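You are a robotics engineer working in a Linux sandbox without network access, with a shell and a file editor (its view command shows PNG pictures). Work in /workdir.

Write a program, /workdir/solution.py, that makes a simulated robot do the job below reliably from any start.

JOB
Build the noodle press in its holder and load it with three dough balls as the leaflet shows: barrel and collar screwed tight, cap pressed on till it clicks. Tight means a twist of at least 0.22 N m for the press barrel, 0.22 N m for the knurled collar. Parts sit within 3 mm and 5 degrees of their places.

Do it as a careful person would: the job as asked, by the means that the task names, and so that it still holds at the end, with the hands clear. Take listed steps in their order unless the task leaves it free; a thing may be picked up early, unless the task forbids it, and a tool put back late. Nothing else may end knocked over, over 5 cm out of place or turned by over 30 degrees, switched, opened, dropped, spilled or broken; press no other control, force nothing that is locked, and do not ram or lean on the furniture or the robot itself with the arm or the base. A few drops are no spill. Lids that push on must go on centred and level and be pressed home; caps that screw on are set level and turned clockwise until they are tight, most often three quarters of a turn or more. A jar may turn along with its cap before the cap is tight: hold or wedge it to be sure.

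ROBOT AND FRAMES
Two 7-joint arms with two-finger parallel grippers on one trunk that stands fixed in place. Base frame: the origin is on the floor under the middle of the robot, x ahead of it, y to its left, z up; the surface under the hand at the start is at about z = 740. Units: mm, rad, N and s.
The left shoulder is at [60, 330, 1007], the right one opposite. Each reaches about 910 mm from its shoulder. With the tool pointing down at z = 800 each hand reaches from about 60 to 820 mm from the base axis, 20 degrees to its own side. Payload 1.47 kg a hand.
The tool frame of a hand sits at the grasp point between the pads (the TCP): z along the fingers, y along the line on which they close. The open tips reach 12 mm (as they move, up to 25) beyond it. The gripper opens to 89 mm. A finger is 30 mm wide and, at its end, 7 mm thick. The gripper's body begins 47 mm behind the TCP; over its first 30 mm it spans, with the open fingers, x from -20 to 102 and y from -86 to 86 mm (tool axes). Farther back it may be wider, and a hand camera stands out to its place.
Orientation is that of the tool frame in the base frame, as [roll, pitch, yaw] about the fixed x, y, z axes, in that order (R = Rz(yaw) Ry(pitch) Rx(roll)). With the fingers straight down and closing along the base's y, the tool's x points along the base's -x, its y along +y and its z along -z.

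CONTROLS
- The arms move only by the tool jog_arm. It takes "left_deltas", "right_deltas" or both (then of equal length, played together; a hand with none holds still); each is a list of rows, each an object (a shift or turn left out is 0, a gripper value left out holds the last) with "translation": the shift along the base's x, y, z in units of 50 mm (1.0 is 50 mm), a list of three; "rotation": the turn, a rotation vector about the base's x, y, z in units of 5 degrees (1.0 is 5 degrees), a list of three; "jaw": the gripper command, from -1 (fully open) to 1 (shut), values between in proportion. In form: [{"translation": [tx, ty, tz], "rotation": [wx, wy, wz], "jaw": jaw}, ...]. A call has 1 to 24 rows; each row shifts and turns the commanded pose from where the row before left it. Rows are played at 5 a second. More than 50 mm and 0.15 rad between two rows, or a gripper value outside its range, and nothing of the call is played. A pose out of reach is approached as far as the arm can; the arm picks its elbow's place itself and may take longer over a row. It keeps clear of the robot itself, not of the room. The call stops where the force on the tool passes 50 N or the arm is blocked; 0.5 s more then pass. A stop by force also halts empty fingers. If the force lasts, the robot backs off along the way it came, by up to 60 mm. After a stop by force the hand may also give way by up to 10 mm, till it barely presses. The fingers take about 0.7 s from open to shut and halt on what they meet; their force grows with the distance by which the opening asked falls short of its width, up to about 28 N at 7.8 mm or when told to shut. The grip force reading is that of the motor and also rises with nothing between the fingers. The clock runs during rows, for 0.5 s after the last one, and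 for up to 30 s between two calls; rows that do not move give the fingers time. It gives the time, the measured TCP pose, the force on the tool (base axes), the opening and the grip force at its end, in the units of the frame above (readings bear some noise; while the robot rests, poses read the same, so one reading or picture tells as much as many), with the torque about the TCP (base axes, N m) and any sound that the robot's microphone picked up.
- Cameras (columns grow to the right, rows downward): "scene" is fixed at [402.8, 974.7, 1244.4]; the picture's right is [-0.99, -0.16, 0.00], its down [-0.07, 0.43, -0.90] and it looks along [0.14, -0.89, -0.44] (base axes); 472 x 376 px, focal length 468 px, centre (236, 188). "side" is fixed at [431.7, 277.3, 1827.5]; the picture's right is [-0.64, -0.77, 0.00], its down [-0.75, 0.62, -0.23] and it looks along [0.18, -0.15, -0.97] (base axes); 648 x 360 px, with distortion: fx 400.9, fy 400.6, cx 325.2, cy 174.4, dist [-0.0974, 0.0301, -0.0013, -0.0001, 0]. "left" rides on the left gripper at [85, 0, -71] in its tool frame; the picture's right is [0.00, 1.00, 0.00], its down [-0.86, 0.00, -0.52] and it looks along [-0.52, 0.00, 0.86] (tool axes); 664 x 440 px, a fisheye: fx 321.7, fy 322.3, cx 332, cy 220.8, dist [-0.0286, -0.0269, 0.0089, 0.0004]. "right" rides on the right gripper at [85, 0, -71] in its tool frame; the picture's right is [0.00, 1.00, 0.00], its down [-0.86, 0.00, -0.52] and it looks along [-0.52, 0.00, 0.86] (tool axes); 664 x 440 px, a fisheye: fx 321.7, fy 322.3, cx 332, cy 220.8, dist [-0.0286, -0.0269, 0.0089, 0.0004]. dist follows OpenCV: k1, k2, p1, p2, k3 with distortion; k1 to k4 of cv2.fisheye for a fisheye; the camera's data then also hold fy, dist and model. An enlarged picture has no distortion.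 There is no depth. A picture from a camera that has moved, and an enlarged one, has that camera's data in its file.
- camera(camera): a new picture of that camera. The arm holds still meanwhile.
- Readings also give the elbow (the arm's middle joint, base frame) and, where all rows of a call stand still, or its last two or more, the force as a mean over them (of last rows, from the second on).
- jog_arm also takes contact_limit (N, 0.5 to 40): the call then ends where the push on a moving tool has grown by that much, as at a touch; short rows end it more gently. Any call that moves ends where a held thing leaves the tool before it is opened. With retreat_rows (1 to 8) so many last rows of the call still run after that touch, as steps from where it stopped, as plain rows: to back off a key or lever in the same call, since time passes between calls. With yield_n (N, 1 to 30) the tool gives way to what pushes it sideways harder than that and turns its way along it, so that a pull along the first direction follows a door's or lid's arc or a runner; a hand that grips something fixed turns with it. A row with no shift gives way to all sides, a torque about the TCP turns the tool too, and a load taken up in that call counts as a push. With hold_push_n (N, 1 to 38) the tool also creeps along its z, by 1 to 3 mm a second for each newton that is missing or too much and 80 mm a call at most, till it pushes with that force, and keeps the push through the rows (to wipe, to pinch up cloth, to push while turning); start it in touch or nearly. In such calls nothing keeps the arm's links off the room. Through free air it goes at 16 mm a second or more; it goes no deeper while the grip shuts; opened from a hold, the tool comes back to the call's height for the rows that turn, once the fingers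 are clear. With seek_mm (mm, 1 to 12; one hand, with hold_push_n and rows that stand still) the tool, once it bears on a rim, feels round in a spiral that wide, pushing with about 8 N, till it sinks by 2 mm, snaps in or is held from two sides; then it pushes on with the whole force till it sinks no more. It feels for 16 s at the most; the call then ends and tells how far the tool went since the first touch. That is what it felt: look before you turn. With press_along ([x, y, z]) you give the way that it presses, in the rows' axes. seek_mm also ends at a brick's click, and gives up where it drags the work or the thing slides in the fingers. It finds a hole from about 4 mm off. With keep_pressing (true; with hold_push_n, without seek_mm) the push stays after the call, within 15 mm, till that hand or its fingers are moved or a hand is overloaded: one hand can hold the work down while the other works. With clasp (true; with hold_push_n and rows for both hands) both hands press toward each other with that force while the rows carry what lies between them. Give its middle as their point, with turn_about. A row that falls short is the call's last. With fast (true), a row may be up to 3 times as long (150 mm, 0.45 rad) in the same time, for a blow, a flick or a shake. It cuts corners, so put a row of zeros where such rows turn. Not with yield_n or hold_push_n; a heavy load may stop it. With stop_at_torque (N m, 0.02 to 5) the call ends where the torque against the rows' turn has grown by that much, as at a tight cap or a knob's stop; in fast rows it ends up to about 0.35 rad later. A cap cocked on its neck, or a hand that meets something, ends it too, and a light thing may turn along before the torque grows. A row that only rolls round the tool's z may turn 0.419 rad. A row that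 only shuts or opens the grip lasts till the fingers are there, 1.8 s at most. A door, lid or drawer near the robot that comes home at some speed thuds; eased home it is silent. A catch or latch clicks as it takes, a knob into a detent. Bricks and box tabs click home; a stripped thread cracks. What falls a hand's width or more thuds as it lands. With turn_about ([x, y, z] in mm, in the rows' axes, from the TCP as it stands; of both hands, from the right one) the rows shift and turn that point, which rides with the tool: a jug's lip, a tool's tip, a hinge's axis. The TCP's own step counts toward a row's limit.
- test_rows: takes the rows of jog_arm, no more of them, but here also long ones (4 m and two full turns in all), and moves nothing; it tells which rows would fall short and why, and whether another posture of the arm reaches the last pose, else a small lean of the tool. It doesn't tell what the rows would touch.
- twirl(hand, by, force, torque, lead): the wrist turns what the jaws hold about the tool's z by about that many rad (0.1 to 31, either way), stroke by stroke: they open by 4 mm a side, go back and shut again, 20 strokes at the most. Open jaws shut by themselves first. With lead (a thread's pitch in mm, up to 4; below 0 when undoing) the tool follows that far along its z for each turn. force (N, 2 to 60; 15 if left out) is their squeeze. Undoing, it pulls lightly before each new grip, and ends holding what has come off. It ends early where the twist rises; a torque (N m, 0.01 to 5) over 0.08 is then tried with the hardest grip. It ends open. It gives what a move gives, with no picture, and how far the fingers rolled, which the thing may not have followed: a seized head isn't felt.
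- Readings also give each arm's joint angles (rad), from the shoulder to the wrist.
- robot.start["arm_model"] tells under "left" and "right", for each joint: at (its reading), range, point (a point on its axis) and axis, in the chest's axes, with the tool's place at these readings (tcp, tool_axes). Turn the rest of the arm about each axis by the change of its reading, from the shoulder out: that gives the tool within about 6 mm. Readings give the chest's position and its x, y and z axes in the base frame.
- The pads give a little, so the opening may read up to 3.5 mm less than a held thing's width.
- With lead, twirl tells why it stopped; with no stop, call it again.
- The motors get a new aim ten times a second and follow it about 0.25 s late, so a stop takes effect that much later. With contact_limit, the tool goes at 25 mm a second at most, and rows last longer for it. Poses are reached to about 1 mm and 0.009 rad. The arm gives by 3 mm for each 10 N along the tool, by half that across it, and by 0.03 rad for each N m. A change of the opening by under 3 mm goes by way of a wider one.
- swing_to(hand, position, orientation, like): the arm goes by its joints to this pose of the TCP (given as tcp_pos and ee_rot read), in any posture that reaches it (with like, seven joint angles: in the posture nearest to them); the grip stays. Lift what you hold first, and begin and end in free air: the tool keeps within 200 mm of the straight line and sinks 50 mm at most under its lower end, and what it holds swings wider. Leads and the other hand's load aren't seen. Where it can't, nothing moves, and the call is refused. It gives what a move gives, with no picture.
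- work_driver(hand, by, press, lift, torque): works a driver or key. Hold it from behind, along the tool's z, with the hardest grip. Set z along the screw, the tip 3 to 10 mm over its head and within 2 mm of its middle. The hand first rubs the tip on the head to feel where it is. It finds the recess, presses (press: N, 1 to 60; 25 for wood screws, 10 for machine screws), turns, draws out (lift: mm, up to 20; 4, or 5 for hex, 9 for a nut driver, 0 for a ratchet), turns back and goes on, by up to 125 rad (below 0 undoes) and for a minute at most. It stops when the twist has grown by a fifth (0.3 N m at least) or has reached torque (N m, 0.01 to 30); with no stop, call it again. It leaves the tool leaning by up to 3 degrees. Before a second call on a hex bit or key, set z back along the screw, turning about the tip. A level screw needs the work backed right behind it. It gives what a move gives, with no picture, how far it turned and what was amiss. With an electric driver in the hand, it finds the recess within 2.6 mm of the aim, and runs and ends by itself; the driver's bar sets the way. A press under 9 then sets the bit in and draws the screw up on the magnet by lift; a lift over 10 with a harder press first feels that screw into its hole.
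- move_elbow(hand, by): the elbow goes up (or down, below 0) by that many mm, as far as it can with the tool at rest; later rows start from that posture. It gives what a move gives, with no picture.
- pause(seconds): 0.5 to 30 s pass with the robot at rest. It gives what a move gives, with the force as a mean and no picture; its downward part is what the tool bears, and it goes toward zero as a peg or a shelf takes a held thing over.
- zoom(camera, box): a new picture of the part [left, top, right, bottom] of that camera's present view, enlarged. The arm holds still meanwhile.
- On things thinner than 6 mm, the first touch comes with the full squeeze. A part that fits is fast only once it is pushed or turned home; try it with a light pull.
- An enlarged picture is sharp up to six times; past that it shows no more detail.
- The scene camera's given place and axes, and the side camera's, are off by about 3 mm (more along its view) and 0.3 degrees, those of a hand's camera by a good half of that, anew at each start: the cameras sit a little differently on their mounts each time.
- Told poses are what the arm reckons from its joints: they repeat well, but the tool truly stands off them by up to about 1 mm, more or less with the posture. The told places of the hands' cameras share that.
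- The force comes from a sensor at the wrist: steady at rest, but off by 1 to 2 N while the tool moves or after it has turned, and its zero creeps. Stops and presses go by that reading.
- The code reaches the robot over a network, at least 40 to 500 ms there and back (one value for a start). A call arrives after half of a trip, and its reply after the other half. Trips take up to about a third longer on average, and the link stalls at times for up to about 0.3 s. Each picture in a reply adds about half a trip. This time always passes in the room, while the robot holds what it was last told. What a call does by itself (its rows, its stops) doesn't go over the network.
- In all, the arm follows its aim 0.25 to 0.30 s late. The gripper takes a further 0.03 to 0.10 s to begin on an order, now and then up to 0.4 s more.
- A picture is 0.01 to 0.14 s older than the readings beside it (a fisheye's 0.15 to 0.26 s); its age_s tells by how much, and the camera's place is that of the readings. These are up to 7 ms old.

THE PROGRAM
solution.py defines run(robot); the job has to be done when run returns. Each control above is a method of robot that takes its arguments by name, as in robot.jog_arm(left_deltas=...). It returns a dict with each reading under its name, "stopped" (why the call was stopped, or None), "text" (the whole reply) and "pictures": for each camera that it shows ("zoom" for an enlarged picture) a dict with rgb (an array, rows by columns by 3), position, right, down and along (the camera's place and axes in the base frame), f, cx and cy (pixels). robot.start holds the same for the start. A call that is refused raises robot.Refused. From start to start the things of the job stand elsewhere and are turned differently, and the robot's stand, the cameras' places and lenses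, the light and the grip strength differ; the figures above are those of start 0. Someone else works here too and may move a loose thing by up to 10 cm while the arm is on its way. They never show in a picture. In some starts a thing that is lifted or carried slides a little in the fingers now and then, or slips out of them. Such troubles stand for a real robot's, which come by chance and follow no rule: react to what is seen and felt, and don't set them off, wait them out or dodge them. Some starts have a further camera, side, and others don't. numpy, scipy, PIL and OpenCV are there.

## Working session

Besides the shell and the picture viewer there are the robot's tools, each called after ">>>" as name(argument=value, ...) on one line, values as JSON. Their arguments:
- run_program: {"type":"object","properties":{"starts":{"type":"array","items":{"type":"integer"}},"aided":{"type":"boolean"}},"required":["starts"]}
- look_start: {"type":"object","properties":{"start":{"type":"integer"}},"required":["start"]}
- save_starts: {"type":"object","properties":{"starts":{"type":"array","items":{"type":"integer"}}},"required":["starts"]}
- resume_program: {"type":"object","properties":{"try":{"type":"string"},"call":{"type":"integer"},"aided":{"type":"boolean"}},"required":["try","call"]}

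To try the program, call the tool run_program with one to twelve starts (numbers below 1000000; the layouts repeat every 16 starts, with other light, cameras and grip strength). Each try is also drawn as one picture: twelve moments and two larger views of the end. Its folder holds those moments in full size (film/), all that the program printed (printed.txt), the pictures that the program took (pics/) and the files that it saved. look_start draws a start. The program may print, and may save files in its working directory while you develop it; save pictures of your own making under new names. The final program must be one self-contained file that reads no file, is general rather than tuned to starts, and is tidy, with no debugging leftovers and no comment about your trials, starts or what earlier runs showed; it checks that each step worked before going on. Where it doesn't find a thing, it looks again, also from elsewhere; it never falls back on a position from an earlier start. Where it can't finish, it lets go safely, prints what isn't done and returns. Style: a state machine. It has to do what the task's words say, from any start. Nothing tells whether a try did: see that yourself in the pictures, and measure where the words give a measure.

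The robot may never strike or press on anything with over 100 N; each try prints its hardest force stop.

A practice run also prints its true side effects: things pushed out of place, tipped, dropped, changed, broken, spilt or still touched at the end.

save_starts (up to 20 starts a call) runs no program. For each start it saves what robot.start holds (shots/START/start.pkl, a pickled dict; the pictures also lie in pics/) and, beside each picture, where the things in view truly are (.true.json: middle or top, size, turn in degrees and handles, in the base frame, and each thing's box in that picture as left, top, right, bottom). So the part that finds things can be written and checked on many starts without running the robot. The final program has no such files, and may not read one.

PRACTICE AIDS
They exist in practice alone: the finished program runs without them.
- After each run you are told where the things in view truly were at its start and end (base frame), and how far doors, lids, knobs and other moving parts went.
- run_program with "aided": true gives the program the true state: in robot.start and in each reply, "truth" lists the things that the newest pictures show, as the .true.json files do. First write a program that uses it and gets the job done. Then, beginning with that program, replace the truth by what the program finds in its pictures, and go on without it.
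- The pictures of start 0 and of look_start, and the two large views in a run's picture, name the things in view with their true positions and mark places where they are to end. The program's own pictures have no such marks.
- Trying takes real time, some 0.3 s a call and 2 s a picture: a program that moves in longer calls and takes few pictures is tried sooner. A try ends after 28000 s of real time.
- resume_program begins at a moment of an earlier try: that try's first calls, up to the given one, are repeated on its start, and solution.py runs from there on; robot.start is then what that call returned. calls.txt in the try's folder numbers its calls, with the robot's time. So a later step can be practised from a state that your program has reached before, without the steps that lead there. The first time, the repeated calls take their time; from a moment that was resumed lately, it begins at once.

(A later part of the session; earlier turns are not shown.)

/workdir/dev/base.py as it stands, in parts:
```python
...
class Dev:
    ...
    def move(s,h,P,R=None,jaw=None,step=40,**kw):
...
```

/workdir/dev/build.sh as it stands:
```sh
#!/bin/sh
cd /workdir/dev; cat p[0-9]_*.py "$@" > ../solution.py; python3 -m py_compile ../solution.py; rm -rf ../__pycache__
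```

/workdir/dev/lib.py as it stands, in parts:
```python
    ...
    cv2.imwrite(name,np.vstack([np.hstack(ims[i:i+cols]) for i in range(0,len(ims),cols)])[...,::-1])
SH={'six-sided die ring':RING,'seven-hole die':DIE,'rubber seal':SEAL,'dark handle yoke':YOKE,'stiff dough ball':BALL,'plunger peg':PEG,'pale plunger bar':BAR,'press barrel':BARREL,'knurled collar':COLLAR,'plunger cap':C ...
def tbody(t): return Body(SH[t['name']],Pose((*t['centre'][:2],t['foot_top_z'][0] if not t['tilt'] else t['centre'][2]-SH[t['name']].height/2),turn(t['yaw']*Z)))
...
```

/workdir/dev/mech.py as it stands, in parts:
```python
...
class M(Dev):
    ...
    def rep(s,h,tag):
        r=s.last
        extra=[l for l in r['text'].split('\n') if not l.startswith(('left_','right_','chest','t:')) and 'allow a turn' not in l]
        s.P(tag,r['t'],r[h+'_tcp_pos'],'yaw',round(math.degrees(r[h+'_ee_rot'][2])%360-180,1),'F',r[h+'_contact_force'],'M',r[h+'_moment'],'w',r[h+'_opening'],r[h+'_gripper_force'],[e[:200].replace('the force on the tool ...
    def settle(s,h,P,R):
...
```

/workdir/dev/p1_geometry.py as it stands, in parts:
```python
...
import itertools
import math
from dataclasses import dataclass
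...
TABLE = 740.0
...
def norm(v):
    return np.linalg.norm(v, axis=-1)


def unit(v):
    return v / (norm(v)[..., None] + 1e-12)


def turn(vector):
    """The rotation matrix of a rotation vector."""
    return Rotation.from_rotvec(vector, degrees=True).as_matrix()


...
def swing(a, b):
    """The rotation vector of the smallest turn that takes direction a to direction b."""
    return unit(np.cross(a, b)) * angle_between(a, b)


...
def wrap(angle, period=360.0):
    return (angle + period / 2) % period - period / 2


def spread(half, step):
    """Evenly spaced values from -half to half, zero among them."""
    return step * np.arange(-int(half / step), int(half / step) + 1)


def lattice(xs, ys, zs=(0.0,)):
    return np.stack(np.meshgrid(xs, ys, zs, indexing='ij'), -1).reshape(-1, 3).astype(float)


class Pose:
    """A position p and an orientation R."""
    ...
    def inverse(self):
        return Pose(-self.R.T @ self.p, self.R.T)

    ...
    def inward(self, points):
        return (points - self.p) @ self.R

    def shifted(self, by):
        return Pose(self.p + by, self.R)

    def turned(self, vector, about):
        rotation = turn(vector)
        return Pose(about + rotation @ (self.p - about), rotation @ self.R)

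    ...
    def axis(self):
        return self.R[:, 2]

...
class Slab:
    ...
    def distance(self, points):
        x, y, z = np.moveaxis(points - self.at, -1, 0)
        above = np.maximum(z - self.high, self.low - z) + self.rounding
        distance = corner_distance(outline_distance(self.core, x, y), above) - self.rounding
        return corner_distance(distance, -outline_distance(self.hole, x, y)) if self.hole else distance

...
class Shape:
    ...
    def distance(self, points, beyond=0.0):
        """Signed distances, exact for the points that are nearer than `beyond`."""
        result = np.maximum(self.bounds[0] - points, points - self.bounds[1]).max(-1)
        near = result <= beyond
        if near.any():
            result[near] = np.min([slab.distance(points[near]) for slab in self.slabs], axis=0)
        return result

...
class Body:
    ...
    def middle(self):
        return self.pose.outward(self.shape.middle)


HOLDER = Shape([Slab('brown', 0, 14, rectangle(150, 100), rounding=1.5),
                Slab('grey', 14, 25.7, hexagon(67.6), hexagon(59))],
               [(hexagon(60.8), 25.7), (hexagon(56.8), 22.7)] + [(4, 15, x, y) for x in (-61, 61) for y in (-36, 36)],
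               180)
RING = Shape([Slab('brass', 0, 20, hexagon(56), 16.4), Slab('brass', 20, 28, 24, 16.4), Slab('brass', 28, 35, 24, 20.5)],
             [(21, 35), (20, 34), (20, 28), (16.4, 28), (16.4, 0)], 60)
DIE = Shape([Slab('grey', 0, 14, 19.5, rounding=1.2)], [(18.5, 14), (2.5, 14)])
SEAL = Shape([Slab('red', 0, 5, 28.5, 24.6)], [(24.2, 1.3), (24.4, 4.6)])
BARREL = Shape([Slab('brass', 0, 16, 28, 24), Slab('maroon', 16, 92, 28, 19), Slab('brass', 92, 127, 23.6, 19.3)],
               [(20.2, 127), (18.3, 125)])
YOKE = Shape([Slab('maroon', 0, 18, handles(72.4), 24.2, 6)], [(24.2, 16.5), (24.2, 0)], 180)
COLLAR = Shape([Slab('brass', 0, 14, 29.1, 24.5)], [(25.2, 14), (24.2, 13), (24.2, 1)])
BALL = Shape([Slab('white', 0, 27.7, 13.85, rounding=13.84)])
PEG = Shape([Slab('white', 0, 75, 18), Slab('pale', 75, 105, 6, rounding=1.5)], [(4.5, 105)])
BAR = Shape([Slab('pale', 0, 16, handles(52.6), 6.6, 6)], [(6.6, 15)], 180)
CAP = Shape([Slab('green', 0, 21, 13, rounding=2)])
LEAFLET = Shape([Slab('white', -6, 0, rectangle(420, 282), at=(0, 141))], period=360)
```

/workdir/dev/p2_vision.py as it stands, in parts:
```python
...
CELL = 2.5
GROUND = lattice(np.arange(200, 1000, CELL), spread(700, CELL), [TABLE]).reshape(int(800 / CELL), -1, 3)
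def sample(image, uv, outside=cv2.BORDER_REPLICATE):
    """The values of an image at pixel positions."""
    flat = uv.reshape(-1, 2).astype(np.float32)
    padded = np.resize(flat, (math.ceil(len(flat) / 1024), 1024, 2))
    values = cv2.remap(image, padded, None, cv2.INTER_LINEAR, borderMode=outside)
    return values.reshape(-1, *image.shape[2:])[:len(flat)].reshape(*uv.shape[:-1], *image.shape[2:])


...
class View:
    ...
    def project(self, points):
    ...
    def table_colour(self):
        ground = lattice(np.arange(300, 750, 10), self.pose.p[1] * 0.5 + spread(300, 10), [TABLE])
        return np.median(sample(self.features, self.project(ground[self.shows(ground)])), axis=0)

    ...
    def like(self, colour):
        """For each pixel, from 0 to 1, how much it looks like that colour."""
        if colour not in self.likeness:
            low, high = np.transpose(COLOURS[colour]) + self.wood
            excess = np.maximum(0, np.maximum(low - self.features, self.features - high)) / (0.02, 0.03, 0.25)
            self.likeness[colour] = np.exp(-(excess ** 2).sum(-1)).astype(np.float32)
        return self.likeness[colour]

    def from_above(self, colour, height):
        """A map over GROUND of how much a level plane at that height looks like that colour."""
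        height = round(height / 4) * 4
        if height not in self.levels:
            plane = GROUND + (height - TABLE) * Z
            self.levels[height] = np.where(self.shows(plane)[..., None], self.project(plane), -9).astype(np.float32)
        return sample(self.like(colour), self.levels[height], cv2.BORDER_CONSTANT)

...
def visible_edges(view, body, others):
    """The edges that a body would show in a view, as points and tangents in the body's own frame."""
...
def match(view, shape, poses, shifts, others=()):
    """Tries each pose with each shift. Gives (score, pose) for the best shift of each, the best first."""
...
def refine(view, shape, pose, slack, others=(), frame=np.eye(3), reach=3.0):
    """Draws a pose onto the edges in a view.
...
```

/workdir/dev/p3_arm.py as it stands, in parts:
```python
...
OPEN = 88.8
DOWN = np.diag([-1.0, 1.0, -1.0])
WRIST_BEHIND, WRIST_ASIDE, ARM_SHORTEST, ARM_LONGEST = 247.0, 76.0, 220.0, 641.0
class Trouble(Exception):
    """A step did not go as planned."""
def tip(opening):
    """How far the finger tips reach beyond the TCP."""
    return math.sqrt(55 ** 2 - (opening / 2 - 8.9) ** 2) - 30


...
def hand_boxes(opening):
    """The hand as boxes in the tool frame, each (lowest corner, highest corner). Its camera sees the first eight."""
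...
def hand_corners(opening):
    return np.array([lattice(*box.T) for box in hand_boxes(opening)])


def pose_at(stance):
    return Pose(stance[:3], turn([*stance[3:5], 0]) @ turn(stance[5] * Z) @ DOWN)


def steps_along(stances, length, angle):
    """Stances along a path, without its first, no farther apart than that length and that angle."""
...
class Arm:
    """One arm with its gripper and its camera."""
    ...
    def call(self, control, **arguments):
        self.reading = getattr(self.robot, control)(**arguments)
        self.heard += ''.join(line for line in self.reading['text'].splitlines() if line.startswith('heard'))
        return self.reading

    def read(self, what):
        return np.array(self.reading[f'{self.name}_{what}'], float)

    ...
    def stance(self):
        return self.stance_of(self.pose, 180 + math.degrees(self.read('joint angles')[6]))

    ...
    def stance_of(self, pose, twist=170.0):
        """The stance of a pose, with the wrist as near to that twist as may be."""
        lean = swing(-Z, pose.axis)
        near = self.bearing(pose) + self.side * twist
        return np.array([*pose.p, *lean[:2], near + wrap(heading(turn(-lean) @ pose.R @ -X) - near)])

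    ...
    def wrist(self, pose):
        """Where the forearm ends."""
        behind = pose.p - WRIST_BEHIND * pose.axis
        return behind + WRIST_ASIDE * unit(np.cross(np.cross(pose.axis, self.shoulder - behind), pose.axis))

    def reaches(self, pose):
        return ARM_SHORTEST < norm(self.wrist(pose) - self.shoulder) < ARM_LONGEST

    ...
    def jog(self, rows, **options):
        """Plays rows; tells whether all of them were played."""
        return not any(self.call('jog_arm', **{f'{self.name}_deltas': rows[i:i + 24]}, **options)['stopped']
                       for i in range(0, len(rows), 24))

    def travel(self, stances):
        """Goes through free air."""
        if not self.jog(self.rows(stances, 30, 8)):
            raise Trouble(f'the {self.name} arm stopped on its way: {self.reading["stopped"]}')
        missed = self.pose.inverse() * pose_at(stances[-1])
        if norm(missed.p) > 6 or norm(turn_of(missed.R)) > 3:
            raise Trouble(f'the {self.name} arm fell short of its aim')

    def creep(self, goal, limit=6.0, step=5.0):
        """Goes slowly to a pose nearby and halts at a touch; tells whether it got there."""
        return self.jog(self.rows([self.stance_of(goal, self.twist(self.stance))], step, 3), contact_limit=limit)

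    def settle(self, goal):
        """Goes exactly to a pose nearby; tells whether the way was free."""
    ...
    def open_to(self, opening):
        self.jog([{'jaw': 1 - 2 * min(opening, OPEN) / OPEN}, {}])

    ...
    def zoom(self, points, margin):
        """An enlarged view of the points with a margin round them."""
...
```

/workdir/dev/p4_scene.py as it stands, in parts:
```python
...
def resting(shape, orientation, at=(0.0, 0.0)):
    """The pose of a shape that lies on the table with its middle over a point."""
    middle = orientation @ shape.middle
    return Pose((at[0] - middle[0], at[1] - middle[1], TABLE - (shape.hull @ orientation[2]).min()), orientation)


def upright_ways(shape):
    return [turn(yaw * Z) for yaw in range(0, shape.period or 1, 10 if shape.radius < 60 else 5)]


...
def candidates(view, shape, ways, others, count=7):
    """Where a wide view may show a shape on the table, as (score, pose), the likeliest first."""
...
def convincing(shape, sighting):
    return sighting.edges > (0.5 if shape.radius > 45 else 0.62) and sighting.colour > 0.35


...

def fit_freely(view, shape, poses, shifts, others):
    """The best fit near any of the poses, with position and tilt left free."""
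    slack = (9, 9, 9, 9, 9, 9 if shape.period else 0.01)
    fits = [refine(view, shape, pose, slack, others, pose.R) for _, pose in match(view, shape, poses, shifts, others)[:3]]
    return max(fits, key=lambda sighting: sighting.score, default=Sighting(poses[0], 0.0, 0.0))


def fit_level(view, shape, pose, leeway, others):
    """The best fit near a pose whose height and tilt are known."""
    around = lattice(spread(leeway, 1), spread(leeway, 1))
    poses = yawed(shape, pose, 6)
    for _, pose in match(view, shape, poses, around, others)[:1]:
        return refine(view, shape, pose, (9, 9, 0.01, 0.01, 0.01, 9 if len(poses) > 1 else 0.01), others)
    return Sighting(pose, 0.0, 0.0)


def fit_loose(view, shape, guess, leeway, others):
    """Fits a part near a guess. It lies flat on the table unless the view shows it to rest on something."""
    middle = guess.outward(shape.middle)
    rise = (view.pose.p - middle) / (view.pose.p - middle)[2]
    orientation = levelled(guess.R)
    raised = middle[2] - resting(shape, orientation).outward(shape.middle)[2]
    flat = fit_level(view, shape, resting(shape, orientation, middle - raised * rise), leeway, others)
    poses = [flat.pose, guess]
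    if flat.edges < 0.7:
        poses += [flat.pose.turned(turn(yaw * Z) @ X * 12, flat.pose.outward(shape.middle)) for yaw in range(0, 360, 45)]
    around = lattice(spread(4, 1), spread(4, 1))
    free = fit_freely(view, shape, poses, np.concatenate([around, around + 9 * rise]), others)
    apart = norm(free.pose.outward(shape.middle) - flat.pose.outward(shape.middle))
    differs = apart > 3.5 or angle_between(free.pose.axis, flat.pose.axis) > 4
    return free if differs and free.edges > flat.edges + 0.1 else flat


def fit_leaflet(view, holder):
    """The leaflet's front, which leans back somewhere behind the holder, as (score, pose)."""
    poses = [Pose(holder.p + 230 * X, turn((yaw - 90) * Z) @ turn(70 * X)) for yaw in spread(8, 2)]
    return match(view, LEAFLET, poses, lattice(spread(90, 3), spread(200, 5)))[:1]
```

```bash
cd /workdir/dev && python3 - <<'E'
s=open('p4_scene.py').read()
i=s.index('def fit_leaflet')
s=s[:i]+'''def fit_leaflet(views, holder):
    """The leaflet's front, which leans back somewhere behind the holder: the fit that most views agree with."""
    poses = [Pose(holder.p + 230 * X, turn((yaw - 90) * Z) @ turn(70 * X)) for yaw in spread(8, 2)]
    shifts = lattice(spread(75, 3), spread(200, 5))
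    fits = [pose for view in views for score, pose in match(view, LEAFLET, poses, shifts)[:1] if score > 0.6]
    return min(fits, key=lambda pose: sum(norm(pose.p - other.p) for other in fits), default=None)


'''
open('p4_scene.py','w').write(s)
s=open('p2_vision.py').read()
s=s.replace("self.likeness[colour] = np.exp(-(excess ** 2).sum(-1)).astype(np.float32)","self.likeness[colour] = np.exp(-(excess ** 2).sum(-1)).astype(np.float32) * self.uncovered")
open('p2_vision.py','w').write(s)
s=open('p1_geometry.py').read()
s=s.replace('''        return self.pose.outward(self.shape.middle)
''','''        return self.pose.outward(self.shape.middle)

    @property
    def hull(self):
        return self.pose.outward(self.shape.hull)
''')
open('p1_geometry.py','w').write(s)
E
cat > p5_plan.py <<'E'
# ------------------------------------------------------------------------------------------- parts

@dataclass(frozen=True)
class Part:
    """A part and its place. Mouth, seat and ledge are heights above the foot of its host."""
    name: str
    shape: Shape
    width: float                # between the fingers
    tips: float                 # how far above its foot the finger tips end
    steepest: float             # how far the hand may lean while it holds the part
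    host: str                   # what it goes in or on
    mouth: float                # where its foot meets the host
    seat: float                 # where its foot ends up
    ledge: float = 0.0          # how far down the fingers can follow it
    thread: float = 0.0         # how much of the way it is screwed
    clicks: bool = False
    squeeze: float = OPEN       # how much narrower than the part the fingers are told to be


PARTS = [
    Part('die ring', RING, 48, 21.5, 30, 'holder', 26, 14),
    Part('die', DIE, 39, 6, 30, 'die ring', 35, 28, ledge=35),
    Part('seal', SEAL, 57, 0.7, 15, 'die ring', 35, 20),
    Part('barrel', BARREL, 56, 68, 30, 'die ring', 35, 25, thread=9),
    Part('yoke', YOKE, 72, 1.5, 30, 'barrel', 127, 92),
    Part('collar', COLLAR, 58, 2, 45, 'barrel', 127, 110, thread=9),
    *(Part(f'dough ball {n + 1}', BALL, 28, 5, 45, 'barrel', 127, 17 + 26 * n, ledge=127, squeeze=6) for n in range(3)),
    Part('peg', PEG, 36, 44, 45, 'barrel', 127, 97),
    Part('bar', BAR, 52, 1.5, 30, 'peg', 105, 75),
    Part('cap', CAP, 26, 3, 45, 'peg', 105, 91, clicks=True),
]
ABOVE_MOUTH = 12.0
LIFT = 30.0


@dataclass
class Grasp:
    tool: Pose                  # in the frame of the part
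    width: float
    cost: float
    fits_press: bool            # whether the part can go onto the press like this


def grasp_of(part, pitch=0.0, along=0.0, roll=0.0):
    """A grasp leaning by pitch about the closing line. Long parts may be taken by a handle, also leaning sideways."""
    width = 31 if along else part.width
    orientation = turn(roll * X) @ DOWN @ turn(pitch * Y)
    height = part.tips + 7 * abs(math.sin(math.radians(pitch))) + (width / 2 + 6) * abs(math.sin(math.radians(roll)))
    tips = np.array([8 * np.sign(-pitch), 0, tip(width)])
    return Grasp(Pose(along * X + height * Z - orientation @ tips, orientation), width,
                 (abs(pitch) / 22) ** 1.5 + abs(roll) / 4 + abs(along) / 60, not along and not (pitch and part.thread))


@lru_cache(maxsize=None)
def grasps(part):
    pitches = spread(part.steepest, 15)
    found = [grasp_of(part, pitch) for pitch in pitches]
    if part.shape.period == 180:
        found += [grasp_of(part, *way) for way in itertools.product(pitches, (-92, 92), spread(18, 6))]
    return sorted(found, key=lambda grasp: grasp.cost)


def spins(period):
    return [Pose(R=turn(angle * Z)) for angle in range(0, 360, period or 15)]


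def seat_of(part, bodies):
    """Where a part belongs, on its host as that stands now."""
    host = bodies[part.host].pose
    return Pose(host.outward(part.seat * Z), turn(swing(Z, host.axis)) @ bodies['holder'].pose.R)


# ---------------------------------------------------------------------------------------- planning

def segment_distance(points, a, b):
    share = np.clip((points - a) @ (b - a) / norm(b - a) ** 2, 0, 1)
    return norm(points - a - share[:, None] * (b - a))


def lowest(tool, opening, load=None):
    """The height of the lowest point of a hand and of the load that it holds."""
    corners = hand_corners(round(opening)).reshape(-1, 3)
    return tool.outward(np.concatenate([corners, load.hull]) if load else corners)[:, 2].min()


def backed(tool, by):
    return tool.shifted(-by * tool.axis)


def standoff(tool, opening, body):
    """The tool drawn back from a grasp till its camera sees all of the body."""
    return backed(tool, tip(opening) + 45 - tool.inward(body.hull)[:, 2].min())


class Space:
    """The room in which one arm may move."""

    def __init__(self, arm, bodies, idle_hand=()):
        self.arm, self.bodies = arm, bodies
        self.cloud = np.concatenate([np.reshape(idle_hand, (-1, 3)), *(body.hull for body in bodies)])

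    def clearance(self, tool, opening, load=None, fingers=True):
        """The gap between the arm with its load and the nearest thing; gaps over 30 count as 30."""
        local = tool.inward(self.cloud)
        boxes = hand_boxes(round(opening))[0 if fingers else 4:, :, None]
        near = local[(np.abs(local - (25, 0, -60)) < 120).all(1)]
        gaps = [norm(np.maximum(0, np.maximum(boxes[:, 0] - near, near - boxes[:, 1])))]
        joints = [backed(tool, 160).p, backed(tool, WRIST_BEHIND).p, self.arm.wrist(tool), self.arm.shoulder]
        high = self.cloud[self.cloud[:, 2] > min(joint[2] for joint in joints) - 80]
        gaps += [segment_distance(high, a, b) - 50 for a, b in itertools.pairwise(joints)]
        if load:
            gaps.append(load.distance(local, 30))
        return min(gap.min(initial=30) for gap in gaps)

    def strain(self, *tools):
        """What it costs the arm to take these poses; infinite if it can't."""
        twist = self.arm.twist(self.arm.stance_of(tools[0]))
        if not 20 <= twist <= 315 or not all(map(self.arm.reaches, tools)):
            return math.inf
        stretch = max(norm(self.arm.wrist(tool) - self.arm.shoulder) for tool in tools)
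        return max(0, stretch - ARM_LONGEST + 25) / 40 + abs(twist - 150) / 600

    def path_cost(self, stances, opening, load):
        cost = sum(norm(b[:3] - a[:3]) for a, b in itertools.pairwise(stances))
        for tool in map(pose_at, steps_along(stances, 15, 8)):
            gap = self.clearance(tool, opening, load) if self.arm.reaches(tool) else 0
            if gap < 2:
                return math.inf
            cost += 0.3 * (30 - gap) ** 2
        return cost

    def cheapest(self, paths, opening, load):
        return min(((self.path_cost(path, opening, load), path) for path in paths), key=lambda way: way[0])

    def drawn_in(self, stance, by):
        return stance + np.pad(by * unit((self.arm.shoulder - stance[:3])[:2]), (0, 4))

    def ways_up(self, stance, height):
        """Paths that rise from a stance, perhaps first backing out and perhaps drawing the arm in."""
        out = stance - np.pad(70 * unit(pose_at(stance).axis[:2].round(1)), (0, 4))
        for first, pull in itertools.product((stance, out, self.drawn_in(stance, 70)), (0, 50, 130)):
            top = self.drawn_in(first, pull)
            top[2] = max(top[2], height)
            yield [stance, first, top]

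    def route(self, start, goal, floor, opening, load=None):
        """Stances from start to goal: up till the hand and its load are above the floor, across, and down."""
        if norm(goal - start) < 70 and self.path_cost([start, goal], opening, load) < 1000:
            return [goal]
        hang = max(stance[2] - lowest(pose_at(stance), opening, load) for stance in (start, goal))
        best_cost, best = math.inf, None
        for height in floor + hang + np.arange(0, 300, 45):
            if 2 * height - start[2] - goal[2] + norm((goal - start)[:2]) > best_cost:
                break
            up_cost, up = self.cheapest(self.ways_up(start, height), opening, load)
            down_cost, down = self.cheapest(self.ways_up(goal, height), opening, load)
            ways = ([up[-1], self.drawn_in((up[-1] + down[-1]) / 2, by), down[-1]] for by in (0, 120, 240, -120))
            cost, across = self.cheapest(ways, opening, load)
            if up_cost + cost + down_cost < best_cost:
                best_cost, best = up_cost + cost + down_cost, up + across + down[::-1]
        if best is None:
            raise Trouble(f'the {self.arm.name} arm has no free way')
        return [b for a, b in itertools.pairwise(best) if norm(b - a) > 0.01]


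def closeness(gap):
    return math.inf if gap < 3 else max(0, 20 - gap) ** 2 / 80


@dataclass
class Pick:
    cost: float
    tool: Pose = None
    opening: float = OPEN


@dataclass
class Place:
    cost: float
    tool: Pose = None
    hover: Pose = None          # where the hand waits before it goes there


@dataclass
class Plan:
    cost: float
    arm: Arm = None
    grasp: Grasp = None
    pick: Pick = None
    aside: Place = None         # a free spot on the table, if the part can't go onto the press at once


def least(options, default):
    return min(options, key=lambda option: option.cost, default=default)


class Planner:
    """Chooses hands, grasps and free spots among the bodies, given by name."""

    def __init__(self, arms, bodies, bare, built):
        self.arms, self.bodies, self.bare, self.built = arms, bodies, bare, built

    def space(self, arm, without=None):
        return Space(arm, [body for name, body in self.bodies.items() if name != without])

    def clutter(self, points):
        """The share of the points that have something other than bare table under them."""
        return 1 - sample(self.bare, (points - GROUND[0, 0])[:, 1::-1] / CELL, cv2.BORDER_CONSTANT).mean()

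    def picks(self, space, part, pose, grasp):
        body = Body(part.shape, pose)
        on_press = norm((body.middle - self.bodies['holder'].middle)[:2]) < 12
        for spin in spins(180 if part.shape.period == 180 else 0):
            tool = pose * spin * grasp.tool
            above = standoff(tool, grasp.width, body)
            strain = space.strain(tool, above, tool.shifted(LIFT * Z))
            if strain == math.inf or lowest(tool, grasp.width) < TABLE:
                continue
            for slack, cost in ((16, 0), (8, 1)):
                opening = grasp.width + slack
                cost += closeness(min(space.clearance(tool, opening, fingers=not on_press),
                                      space.clearance(backed(tool, 30), opening), space.clearance(above, opening)))
                cost += self.clutter(tool.outward(hand_corners(round(opening))[4:].reshape(-1, 3)))
                if lowest(tool, grasp.width) < TABLE + 12:
                    across = np.linspace(grasp.width / 2 + 3, opening / 2 + 10, 6)
                    cost += 6 * self.clutter(tool.outward(lattice(spread(18, 3), [*across, *-across], [tip(opening)])))
                yield Pick(strain + cost, tool, opening)

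    def places_on_press(self, space, part, load, width):
        """Ways to bring a load, given in the tool frame, to its seat."""
        seat = seat_of(part, self.bodies)
        for spin in spins(part.shape.period):
            tool = seat * spin * load.pose.inverse()
            entry = tool.shifted((part.mouth - part.seat + ABOVE_MOUTH) * seat.axis)
            if space.strain(entry) == math.inf:
                continue
            deepest = tool.shifted(max(0, self.bodies[part.host].pose.p[2] + part.ledge - lowest(tool, width)) * Z)
            gap = min(space.clearance(entry, width, fingers=False), space.clearance(deepest, width + 14, fingers=False))
            asides = [side * (width / 2 + 35) * Y for side in (1, -1)] if part.shape.period == 180 else [-55 * X]
            for aside in asides:
                hover = entry.shifted(tool.R @ aside * (1, 1, 0) + 8 * Z)
                yield Place(space.strain(entry, hover) + closeness(min(gap, space.clearance(hover, width, load))),
                            tool, hover)

    def places_on_table(self, space, load, width, pose):
        for spin in spins(180 if load.shape.period == 180 else 0):
            tool = pose * spin * load.pose.inverse()
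            hover = tool.shifted(LIFT * Z)
            strain = space.strain(tool, hover, standoff(tool, width, Body(load.shape, pose)))
            if strain < math.inf:
                gap = min(space.clearance(tool, width + 14, load), space.clearance(hover, width, load))
                yield Place(strain + closeness(gap), tool, hover)

    def ways_to_take(self, part, pose, onto_press):
        """For each arm, its best way to pick a part up, counting the way onto the press if so asked."""
        for arm in self.arms:
            space, best = self.space(arm, part.name), Plan(math.inf)
            for grasp in grasps(part):
                if grasp.cost >= best.cost or onto_press and not grasp.fits_press:
                    continue
                pick = least(self.picks(space, part, pose, grasp), Pick(math.inf))
                cost = grasp.cost + pick.cost
                if onto_press and cost < best.cost:
                    load = Body(part.shape, pick.tool.inverse() * pose)
                    cost += least(self.places_on_press(space, part, load, grasp.width), Place(math.inf)).cost
                best = least([best, Plan(cost, arm, grasp, pick)], best)
            yield best

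    def delivery(self, part, pose):
        return least(self.ways_to_take(part, pose, True), None)

    def free_spots(self, part):
        """Poses on bare table, well away from everything, the nearest to the part first."""
        here = self.bodies[part.name].middle
        cloud = self.space(None, part.name).cloud * (1, 1, 0)
        outline = part.shape.hull * (1, 1, 0)
        outline = np.concatenate([outline / 2, outline, outline + 18 * np.sign(outline)])
        for spot in sorted(lattice(np.arange(330, 660, 40), spread(480, 40)), key=lambda spot: norm(spot - here)):
            pose = resting(part.shape, self.bodies['holder'].pose.R, spot)
            gap = Body(part.shape, pose).distance(cloud + (TABLE + 2) * Z, 60).min()
            if gap > 50 and self.clutter(pose.outward(outline)) < 0.02:
                yield pose

    def spot_aside(self, arm, part, load, width):
        """Where an arm can put a part down so that it is easy to take onto the press from there."""
        space, options = self.space(arm, part.name), []
        for pose in self.free_spots(part):
            place = least(self.places_on_table(space, load, width, pose), Place(math.inf))
            if place.cost < 3:
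                place.cost = place.cost / 2 + self.at_turn_of(part).delivery(part, pose).cost
                options.append(place)
                if place.cost < 0.5 + 0.1 * len(options):
                    break
        return least(options, Place(math.inf))

    def relay(self, part):
        """A plan to move a part to a better spot."""
        pose = self.bodies[part.name].pose
        for plan in sorted(self.ways_to_take(part, pose, False), key=lambda plan: plan.cost):
            if plan.cost < math.inf:
                load = Body(part.shape, plan.pick.tool.inverse() * pose)
                plan.aside = self.spot_aside(plan.arm, part, load, plan.grasp.width)
                plan.cost += 2.5 + plan.aside.cost
                if plan.cost < math.inf:
                    return plan
        return Plan(math.inf)

    def at_turn_of(self, part):
        """The planner for the time when all earlier parts are on the press."""
        bodies = dict(self.bodies)
        for earlier in PARTS[self.built:PARTS.index(part)]:
            bodies[earlier.name] = Body(earlier.shape, seat_of(earlier, bodies))
        return Planner(self.arms, bodies, self.bare, PARTS.index(part))

    def plan(self, part):
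        """Straight onto the press if it is the part's turn and that is easy; else by way of a free spot."""
        direct = self.delivery(part, self.bodies[part.name].pose) if part is PARTS[self.built] else Plan(math.inf)
        return direct if direct.cost < 3 else least([direct, self.relay(part)], None)

    def effort(self, part):
        """How hard a part is to pick up."""
        return least(self.ways_to_take(part, self.bodies[part.name].pose, False), None).cost

    def next_part(self):
        """The part whose turn it is, unless a later one is in its way or would be shut in by it."""
        part, *later = PARTS[self.built:]
        later = [other for other in later if other.name in self.bodies]
        if part.name in self.bodies and self.effort(part) > 6:
            for other in later:
                rest = {name: body for name, body in self.bodies.items() if name != other.name}
                if Planner(self.arms, rest, self.bare, self.built).effort(part) < 4 and self.effort(other) < 5:
                    return other
        if part.shape is YOKE:
            for other in later:
                if self.at_turn_of(other).effort(other) > self.effort(other) + 2:
                    return other
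        return part


E
cat > p6_job.py <<'E'
# ----------------------------------------------------------------------------------- state machine

PARKING = np.array([270.0, 450.0, 1060.0])
LOOKOUTS = np.array([(560, 180, 1040), (420, 270, 1060), (480, 0, 1060), (600, 400, 1020), (330, 100, 1040)], float)
TRIES_PER_PART = 7


class Job:
    """Each state is a method that does one step, checks it, and returns the next state."""

    def __init__(self, robot):
        self.robot = robot
        self.arms = [Arm(robot, 'left'), Arm(robot, 'right')]
        self.arm = self.arms[0]             # the arm at work; the other one is parked
        self.bodies = {}                    # all that has been found, by name
        self.bare = np.zeros(GROUND.shape[:2], np.float32)
        self.built = 0                      # how many of PARTS are in their places
        self.part, self.plan, self.place = PARTS[0], None, None
        self.load = None                    # the part in the fingers, in the tool frame
        self.troubles = Counter()

    def run(self):
        state = self.start
        while state:
            try:
                state = state()
            except (Trouble, self.robot.Refused) as trouble:
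                print(f'{self.part.name}: {trouble}')
                self.troubles[self.part] += 1
                state = self.recover if self.troubles[self.part] < TRIES_PER_PART else self.give_up

    # ------------------------------------------------------------------------------------ moving

    @property
    def planner(self):
        return Planner(self.arms, self.bodies, self.bare, self.built)

    @property
    def idle_arm(self):
        return self.arms[self.arm is self.arms[0]]

    def go(self, stance):
        """Takes the working arm to a stance, over the top of every loose thing."""
        idle = self.idle_arm.pose.outward(lattice(spread(100, 50), spread(80, 40), range(-300, 30, 40)))
        space = Space(self.arm, list(self.bodies.values()), idle)
        floor = TABLE + 25 + max([50] + [part.shape.height for part in PARTS[self.built:]])
        self.arm.travel(space.route(self.arm.stance, stance, floor, self.arm.opening, self.load))

    def park(self):
        self.go(self.arm.upright(PARKING * (1, self.arm.side, 1)))

    def use(self, arm):
        if arm is not self.arm:
            self.park()
            self.arm = arm

    def check_grip(self):
        if abs(self.arm.opening - self.plan.grasp.width + 1) > 4:
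            raise Trouble(f'it is not properly between the fingers, which are {self.arm.opening:.0f} mm apart')

    def let_go(self):
        """Opens the fingers and draws the hand back till it sees the part."""
        arm, width = self.arm, self.plan.grasp.width
        body = self.bodies[self.part.name] = Body(self.part.shape, arm.pose * self.load.pose)
        self.load = None
        arm.open_to(width + 14)
        if not arm.creep(backed(arm.pose, 20)):
            raise Trouble('the hand caught on something as it drew back')
        arm.travel([arm.stance_of(standoff(arm.pose, width, body), arm.twist(arm.stance))])

    # ----------------------------------------------------------------------------------- looking

    def others(self, name):
        """What may hide the thing of that name."""
        held = [Body(self.load.shape, self.arm.pose * self.load.pose)] if self.load else []
        return held + [body for other, body in self.bodies.items() if other not in (name, 'leaflet')]

    def look(self):
        view = self.arm.look()
        self.bare = np.maximum(self.bare, view.from_above('table', TABLE) > 0.5)
        return view

    def lookouts(self):
        """Wide views: from where the hand is, and then from one lookout after another."""
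        yield self.look()
        for points in (LOOKOUTS[:2], LOOKOUTS[2:]):
            for arm in (self.arm, self.idle_arm):
                self.use(arm)
                for point in points:
                    self.go(arm.upright(point * (1, arm.side, 1), 20))
                    yield self.look()

    def examine(self, name, shape, guess):
        """Looks closely at a thing that should lie near a guess; notes where it is, or forgets it."""
        view = self.arm.zoom(guess.outward(shape.hull), 14)
        sighting = fit_loose(view, shape, guess, 8, self.others(name))
        self.bodies.pop(name, None)
        if convincing(shape, sighting):
            self.bodies[name] = Body(shape, sighting.pose)
        return name in self.bodies

    def find(self, view, name, shape):
        """Looks for a thing in a wide view; tells whether it was found."""
        for score, pose in candidates(view, shape, upright_ways(shape), self.others(name))[:5]:
            inside = pose.outward((shape.hull - shape.middle) * 0.7 + shape.middle)
            taken = any((other.distance(inside) < 1).mean() > 0.15 or norm(other.middle - inside.mean(0)) < 16
                        for other in self.others(name))
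            if score > 0.6 and not taken and self.examine(name, shape, pose):
                return True
        return False

    def find_parts(self, view):
        """Looks for the loose parts that aren't known, the big ones first; gives those still missing."""
        missing = [part for part in PARTS[self.built:] if part.name not in self.bodies]
        return [part for part in sorted(missing, key=lambda part: -part.shape.radius)
                if not self.find(view, part.name, part.shape)]

    def sight_host(self):
        """Measures, with the camera of the working hand, where the host of the part stands."""
        name = self.part.host
        host = self.bodies[name]
        top = host.hull[host.shape.hull[:, 2] > host.shape.height - 36]
        view = self.arm.zoom(top[norm((top - host.middle)[:, :2]) < 45], 10)
        if host.shape is PEG:
            sighting = fit_freely(view, PEG, leanings(self.bodies['barrel'].pose, host.pose),
                                  lattice(spread(3, 1), spread(3, 1)), self.others(name))
        else:
            sighting = fit_level(view, host.shape, host.pose, 5, self.others(name))
        if sighting.edges < 0.45:
            raise Trouble(f'the {name} is not seen where it should be')
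        self.bodies[name] = Body(host.shape, sighting.pose)

    def sight_load(self):
        """Measures how the part sits in the fingers; tells whether it has slid."""
        tool, shape, others = self.arm.pose, self.load.shape, list(self.bodies.values())
        pose = tool * self.load.pose
        near = self.load.hull[norm(self.load.hull[:, :2]) < 90]
        view = self.arm.zoom(tool.outward(near[near[:, 2] > -10]), 12)
        firm = refine(view, shape, pose, (3, 3, 0.01, 0.01, 0.01, 3 if shape.period else 0.01), others, pose.R)
        poses = [pose.turned(pitch * tool.R[:, 1], tool.outward(15 * Z)) for pitch in spread(24, 3)]
        free = fit_freely(view, shape, poses, lattice(spread(10, 1), [0], spread(14, 2)) @ tool.R.T, others)
        change = firm.pose.inverse() * free.pose
        slid = (norm(change.p) > 2 or change.tilt > 2.5) and free.edges > firm.edges + 0.05
        sighting = free if slid else firm
        if sighting.edges < 0.35:
            raise Trouble('it is not seen in the fingers')
        self.load = Body(shape, tool.inverse() * sighting.pose)
        return slid

    # ------------------------------------------------------------------------------------ states

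    def start(self):
        for self.arm in sorted(self.arms, key=lambda arm: -arm.side * arm.pose.p[1]):
            self.go(self.arm.upright(LOOKOUTS[1] * (1, self.arm.side, 1), 20))
            self.arm.wood = self.arm.look().table_colour()
        views = [arm.look() for arm in self.arms]
        self.use(self.idle_arm)
        if not any(self.find(view, 'holder', HOLDER) for view in self.lookouts()):
            raise Trouble('the holder is not to be seen')
        leaflet = fit_leaflet(views, self.bodies['holder'].pose)
        if leaflet:
            self.bodies['leaflet'] = Body(LEAFLET, leaflet.shifted(-6 * X))
        return self.calibrate

    def calibrate(self):
        """Finds out how each camera sits on its mount, by looking at the holder with the wrist turned four ways."""
        for arm in (self.arm, self.idle_arm):
            self.use(arm)
            holder = self.bodies['holder']
            outward = unit(np.cross(holder.middle - arm.shoulder, Z))
            for lean in range(0, 50, 5):
                tools = [pose_at(arm.upright(holder.middle + 175 * Z, twist)).turned(lean * outward, holder.middle)
                         for twist in (295, 205, 115, 25)]
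                if all(map(arm.reaches, tools)):
                    break
            equations, seen = [], []
            for tool in tools:
                self.go(arm.stance_of(tool))
                sighting = fit_freely(arm.zoom(holder.hull, 8), HOLDER, [holder.pose],
                                      lattice(spread(6, 1), spread(6, 1)), self.others('holder'))
                if sighting.edges > 0.4:
                    equations.append(np.hstack([-tool.R, np.eye(3, 2)]))
                    seen.append(sighting.pose.p - TABLE * Z)
            if len(seen) < 3:
                raise Trouble('the holder is not seen well enough')
            solution = np.linalg.lstsq(np.vstack(equations), np.concatenate(seen), rcond=None)[0]
            arm.lens_error += solution[:3]
            holder.pose.p[:2] = solution[3:]
        return self.survey

    def survey(self):
        for count, view in enumerate(self.lookouts()):
            if not self.find_parts(view) and count >= 4:
                break
        return self.choose

    def choose(self):
        if self.built == len(PARTS):
            return self.finish
        self.part = self.planner.next_part()
        return self.approach if self.part.name in self.bodies else self.search

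    def search(self):
        if any(self.part not in self.find_parts(view) for view in self.lookouts()):
            return self.choose
        raise Trouble('it is nowhere to be seen')

    def approach(self):
        """Goes to just above the part and makes sure that it still lies there."""
        part, body = self.part, self.bodies[self.part.name]
        plan = self.plan = self.planner.plan(part)
        if plan.cost == math.inf:
            raise Trouble('no hand can get at it')
        self.use(plan.arm)
        self.arm.open_to(plan.pick.opening)
        self.go(self.arm.stance_of(standoff(plan.pick.tool, plan.grasp.width, body)))
        if not self.examine(part.name, part.shape, body.pose):
            return self.search
        now = self.bodies[part.name]
        if norm(now.hull - body.hull).max() > 6:
            return self.approach
        plan.pick.tool = now.pose * body.pose.inverse() * plan.pick.tool
        return self.pick

    def pick(self):
        arm, part, tool = self.arm, self.part, self.plan.pick.tool
        if not (arm.creep(backed(tool, 6), 4) and arm.creep(tool, 4, 2) and arm.settle(tool)):
            raise Trouble('the fingers met something on the way down')
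        arm.open_to(max(0, self.plan.grasp.width - part.squeeze))
        self.check_grip()
        self.load = Body(part.shape, tool.inverse() * self.bodies.pop(part.name).pose)
        arm.creep(tool.shifted(LIFT * Z), 15)
        self.check_grip()
        return self.set_aside if self.plan.aside else self.carry

    def set_aside(self):
        arm, place = self.arm, self.plan.aside
        self.go(arm.stance_of(place.hover))
        self.check_grip()
        if arm.creep(place.tool.shifted(5 * Z), 4):
            arm.creep(place.tool.shifted(-1 * Z), 3, 1.5)
        self.let_go()
        if not self.examine(self.part.name, self.part.shape, self.bodies[self.part.name].pose):
            raise Trouble('it is not where it was put down')
        return self.choose

    def carry(self):
        """Brings the part next to the press, and measures both from there."""
        planner = self.planner
        places = planner.places_on_press(planner.space(self.arm), self.part, self.load, self.plan.grasp.width)
        self.place = least(places, Place(math.inf))
        if self.place.cost == math.inf:
            raise Trouble("it can't go onto the press the way it is held")
        self.go(self.arm.stance_of(self.place.hover))
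        self.check_grip()
        self.sight_load()
        self.sight_host()
        return self.insert

    def insert(self):
        """Lowers the part along its host's axis till it bears, feeling for the opening if it catches."""
        arm, part = self.arm, self.part
        held, seat = arm.pose * self.load.pose, seat_of(part, self.bodies)
        spin = (seat.inverse() * held).yaw
        spin -= wrap(spin, part.shape.period) if part.shape.period else 0
        seated = seat * Pose(R=turn(spin * Z)) * self.load.pose.inverse()
        ledge = self.bodies[part.host].pose.p[2] + part.ledge + 1 - lowest(seated, self.plan.grasp.width)
        end = max(ledge, part.thread)

        def at(height):
            return seated.shifted(height * seat.axis)

        def short():
            return (arm.pose.p - seated.p) @ seat.axis - end

        mouth = max(part.mouth - part.seat, end)
        if not (arm.creep(at(mouth + ABOVE_MOUTH)) and arm.settle(at(mouth + 4))):
            raise Trouble('it touched something above the press')
        arm.heard = ''
        for _ in range(3):
            arm.creep(at(end if ledge > 0 else end - 3), 4, 1.5)
            self.check_grip()
            if short() < (5 if part.clicks else 2):
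                return self.screw if part.thread else self.press if part.clicks else self.release
            arm.jog([{}] * 3, hold_push_n=6, seek_mm=3, press_along=list(-seat.axis))
            offset = arm.pose.p - seated.p
            seated = seated.shifted(offset - offset @ seat.axis * seat.axis)
        raise Trouble(f'it stuck {short():.0f} mm above its place')

    def screw(self):
        arm, part = self.arm, self.part
        arm.jog([{}] * 4, hold_push_n=8)
        for _ in range(6):
            reply = arm.call('twirl', hand=arm.name, by=6.3, force=25, torque=0.35, lead=3)
            if reply['stopped']:
                break
        self.load.pose = arm.pose.inverse() * seat_of(part, self.bodies)
        if 'torque asked for' not in str(reply['stopped']):
            raise Trouble('it did not get tight')
        return self.release

    def press(self):
        along = list(-seat_of(self.part, self.bodies).axis)
        for force in (12, 15, 20):
            self.arm.jog([{}] * 8, hold_push_n=force, press_along=along)
            if self.arm.heard:
                return self.release
        raise Trouble('it did not click')

    def release(self):
        self.let_go()
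        return self.check

    def check(self):
        """Makes sure by eye that the part sits in its place."""
        part, seat = self.part, seat_of(self.part, self.bodies)
        self.bodies[part.name] = Body(part.shape, seat)
        view = self.arm.zoom(self.bodies[part.name].hull, 12)
        fit_freely(view, part.shape, [seat], lattice(spread(4, 1), spread(4, 1)), self.others(part.name))
        self.built += 1
        return self.choose

    def recover(self):
        return self.give_up

    def finish(self):
        self.park()
        print('The press is built and loaded.')

    def give_up(self):
        print('Not done:', ', '.join(part.name for part in PARTS[self.built:]))


def leanings(barrel, peg):
    """The ways in which the peg may lean in the barrel."""
    pivot = barrel.outward(112 * Z)
    upright = Pose((*pivot[:2], peg.p[2]))
    return [upright] + [upright.turned(turn(yaw * Z) @ X * 3, pivot) for yaw in range(0, 360, 45)]


def run(robot):
    Job(robot).run()
E
sed -i 's/^import math$/import math\nfrom collections import Counter/' p1_geometry.py
cat > dbg.py <<'E'


# ---- dev only
import pickle, time, traceback, os
np.set_printoptions(precision=1,suppress=True,linewidth=200,floatmode='fixed')
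_out=open('out.txt','w'); _ims=[]; _J=[None]; _depth=[0]; _calls=[0]
def P(*a): print(*a,file=_out,flush=True)
_NAME={id(v):k for k,v in list(globals().items()) if isinstance(v,Shape)}
_TN={'RING':'six-sided die ring','DIE':'seven-hole die','SEAL':'rubber seal','YOKE':'dark handle yoke','BALL':'stiff dough ball','PEG':'plunger peg','BAR':'pale plunger bar','BARREL':'press barrel','COLLAR':'knurled collar','CAP':'plunger cap'}
_truth=[[]]
def _overlay(view,body,others,text,size=300):
    uv=view.project(body.pose.outward(visible_edges(view,body,others)[0])); im=np.ascontiguousarray(view.rgb)
    if len(uv)>3: c=(uv.min(0)+uv.max(0))/2; h=(uv.max(0)-uv.min(0)).max()/2*1.3+4
    else: c=view.size/2; h=view.size[0]/2
    k=size/(2*h); o=c-h
    im=cv2.warpAffine(im,np.array([[k,0,-k*o[0]],[0,k,-k*o[1]]]),(size,size))
    for u in uv[::2]: cv2.circle(im,tuple(np.round((u-o)*k*16).astype(int).tolist()),10,(0,255,255),-1,cv2.LINE_AA,4)
    cv2.putText(im,text,(3,13),0,0.42,(0,0,0),3); cv2.putText(im,text,(3,13),0,0.42,(255,255,0),1)
    return im
def _wrap(name):
    f=globals()[name]
    def g(view,shape,*a,**k):
        _depth[0]+=1
        try: s=f(view,shape,*a,**k)
        finally: _depth[0]-=1
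        if not _depth[0]:
            b=Body(shape,s.pose); n=_NAME[id(shape)]
            ts=[t for t in _truth[0] if t['name']==_TN.get(n)]; tt=''
            if ts:
                t=min(ts,key=lambda t:norm(t['centre']-b.middle)); tt=f"err {b.middle-t['centre']} true tilt {t['tilt']} yaw {t['yaw']}"
            P(f'     #{len(_ims)} {name} {n} {b.middle} tilt {s.pose.tilt:.1f} yaw {s.pose.yaw:.1f} e {s.edges:.2f} c {s.colour:.2f}',tt)
            _ims.append(1); cv2.imwrite('f%03d.jpg'%(len(_ims)-1),_overlay(view,b,a[2] if len(a)>2 else (),f'{len(_ims)-1} {name} {n} {s.edges:.2f}')[...,::-1])
        return s
    globals()[name]=g
for _n in ('fit_loose','fit_level','fit_freely','refine'): _wrap(_n)
class _Robot:
    def __init__(s,r): s.r=r; s.start=r.start; s.Refused=r.Refused; s.t=0
    def __getattr__(s,n):
        def f(**k):
            _calls[0]+=1; r=getattr(s.r,n)(**k)
            if n in('camera','zoom'): _truth[0]=r.get('truth') or []
            if 't' in r and n not in('camera','zoom','test_rows'):
                s.t=r['t']; h=k.get('hand') or ('left' if 'left_deltas' in k else 'right')
                o={a:b for a,b in k.items() if 'deltas' not in a and a not in('hand','press_along')}
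                ex=[l[:170] for l in r['text'].split('\n') if not l.startswith(('left_','right_','chest','t:')) and 'allow a turn' not in l]
                ex=['touch' if 'changed by as much' in l else l for l in ex]
                if ex or set(o)-{'contact_limit'}: P('    ',_calls[0],n,o,r[h+'_tcp_pos'],'F',r[h+'_contact_force'],'w',r[h+'_opening'],*ex)
            return r
        return f
def _state(name):
    f=getattr(Job,name)
    def g(self):
        P(f'[{_calls[0]} t={self.robot.t:.0f} cpu={time.process_time():.0f}] {name} {self.part.name}')
        if name=='choose' or name=='recover':
            pickle.dump(dict(bodies={k:(_NAME[id(b.shape)],b.pose.p,b.pose.R) for k,b in self.bodies.items()},bare=np.packbits(self.bare>.5),built=self.built,part=PARTS.index(self.part),arm=self.arm.name,arms=[(a.wood,a.lens_error) for a in self.arms],state=name),open(f's{_calls[0]}.pkl','wb'))
        try: return f(self)
        except Trouble as e: P('  TROUBLE',e); raise
        finally:
            p=self.plan
            if name=='approach' and p and p.arm: P(f'     plan {p.arm.name} cost {p.cost:.1f} grasp {p.grasp.cost:.1f} lean {180-p.grasp.tool.tilt:.0f} twist {p.arm.twist(p.arm.stance_of(p.pick.tool)):.0f} open {p.pick.opening}',p.aside.tool.p if p.aside else '')
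            if name=='calibrate': P('     lens',[a.lens_error for a in self.arms])
            if name=='carry' and self.load: P('     load',self.load.pose.p,'w',self.arm.opening,'twist %.0f'%self.arm.twist(self.arm.stance))
    setattr(Job,name,g)
_states=list(Job.__dict__); _states=[n for n in _states[_states.index('start'):] if not n.startswith('_')]
for _n in _states: _state(_n)
def run(robot):
    r=_Robot(robot)
    if robot.start.get('t',1)>0: r.start=robot.pause(seconds=0.5)
    j=Job(r)
    if robot.start.get('t',1)>0:
        s=pickle.loads(_RESUME)
        j.bodies={k:Body(globals()[n],Pose(p,R)) for k,(n,p,R) in s['bodies'].items()}; j.bare=np.unpackbits(s['bare'])[:j.bare.size].reshape(j.bare.shape).astype(np.float32)
        j.built=s['built']; j.part=PARTS[s['part']]; j.arm=j.arms[s['arm']=='right']
        for a,(w,e) in zip(j.arms,s['arms']): a.wood,a.lens_error=w,e
        j.start=getattr(j,s['state'])
    try: j.run()
    except Exception: P(traceback.format_exc()); print(traceback.format_exc()[-600:])
E
./build.sh dbg.py
```

```text
(no output)
```

>>> run_program(starts=[1], aided=true)

```text
start 1: the program ran to its end; ended at 123 s after 82 calls; force stops 0; side effects: np ring is still touched; picture: runs/015_start1/film.png
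truly, at the start (base frame, mm): six-sided die ring middle [535.0, 164.0, 757.0], turned -76.0 degrees; seven-hole die middle [395.0, 282.0, 747.0], turned -122.0 degrees; rubber seal middle [551.0, 291.0, 742.0], turned 99.0 degrees; dark handle yoke middle [731.0, 168.0, 749.0], turned -95.0 degrees; stiff dough ball middle [508.0, 2.0, 754.0], turned 19.0 degrees; stiff dough ball middle [574.0, -108.0, 754.0], turned -49.0 degrees; stiff dough ball middle [600.0, -236.0, 754.0], turned 168.0 degrees; plunger peg middle [460.0, -71.0, 792.0], turned -15.0 degrees; pale plunger bar middle [715.0, -173.0, 748.0], turned -91.0 degrees; press barrel middle [409.0, 52.0, 803.0], turned -15.0 degrees; knurled collar middle [415.0, -150.0, 747.0], turned 91.0 degrees; plunger cap middle [590.0, -316.0, 750.0], turned 12.0 degrees
truly, at the end (base frame, mm): six-sided die ring middle [567.0, -28.0, 799.0], turned -90.0 degrees; seven-hole die middle [395.0, 282.0, 747.0], turned -122.0 degrees; rubber seal middle [551.0, 291.0, 742.0], turned 99.0 degrees; dark handle yoke middle [731.0, 168.0, 749.0], turned -95.0 degrees; stiff dough ball middle [508.0, 2.0, 754.0], turned 19.0 degrees; stiff dough ball middle [574.0, -108.0, 754.0], turned -49.0 degrees; stiff dough ball middle [600.0, -236.0, 754.0], turned 168.0 degrees; plunger peg middle [460.0, -71.0, 792.0], turned -15.0 degrees; pale plunger bar middle [715.0, -173.0, 748.0], turned -91.0 degrees; press barrel middle [409.0, 52.0, 803.0], turned -15.0 degrees; knurled collar middle [415.0, -150.0, 747.0], turned 91.0 degrees; plunger cap middle [590.0, -316.0, 750.0], turned 12.0 degrees; press leaflet middle [899.0, 5.0, 873.0], turned -90.0 degrees; white noodle nest middle [745.0, -416.0, 749.0], turned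 -150.0 degrees
die ring: the holder is not seen where it should be
Not done: die ring, die, seal, barrel, yoke, collar, dough ball 1, dough ball 2, dough ball 3, peg, bar, cap
```

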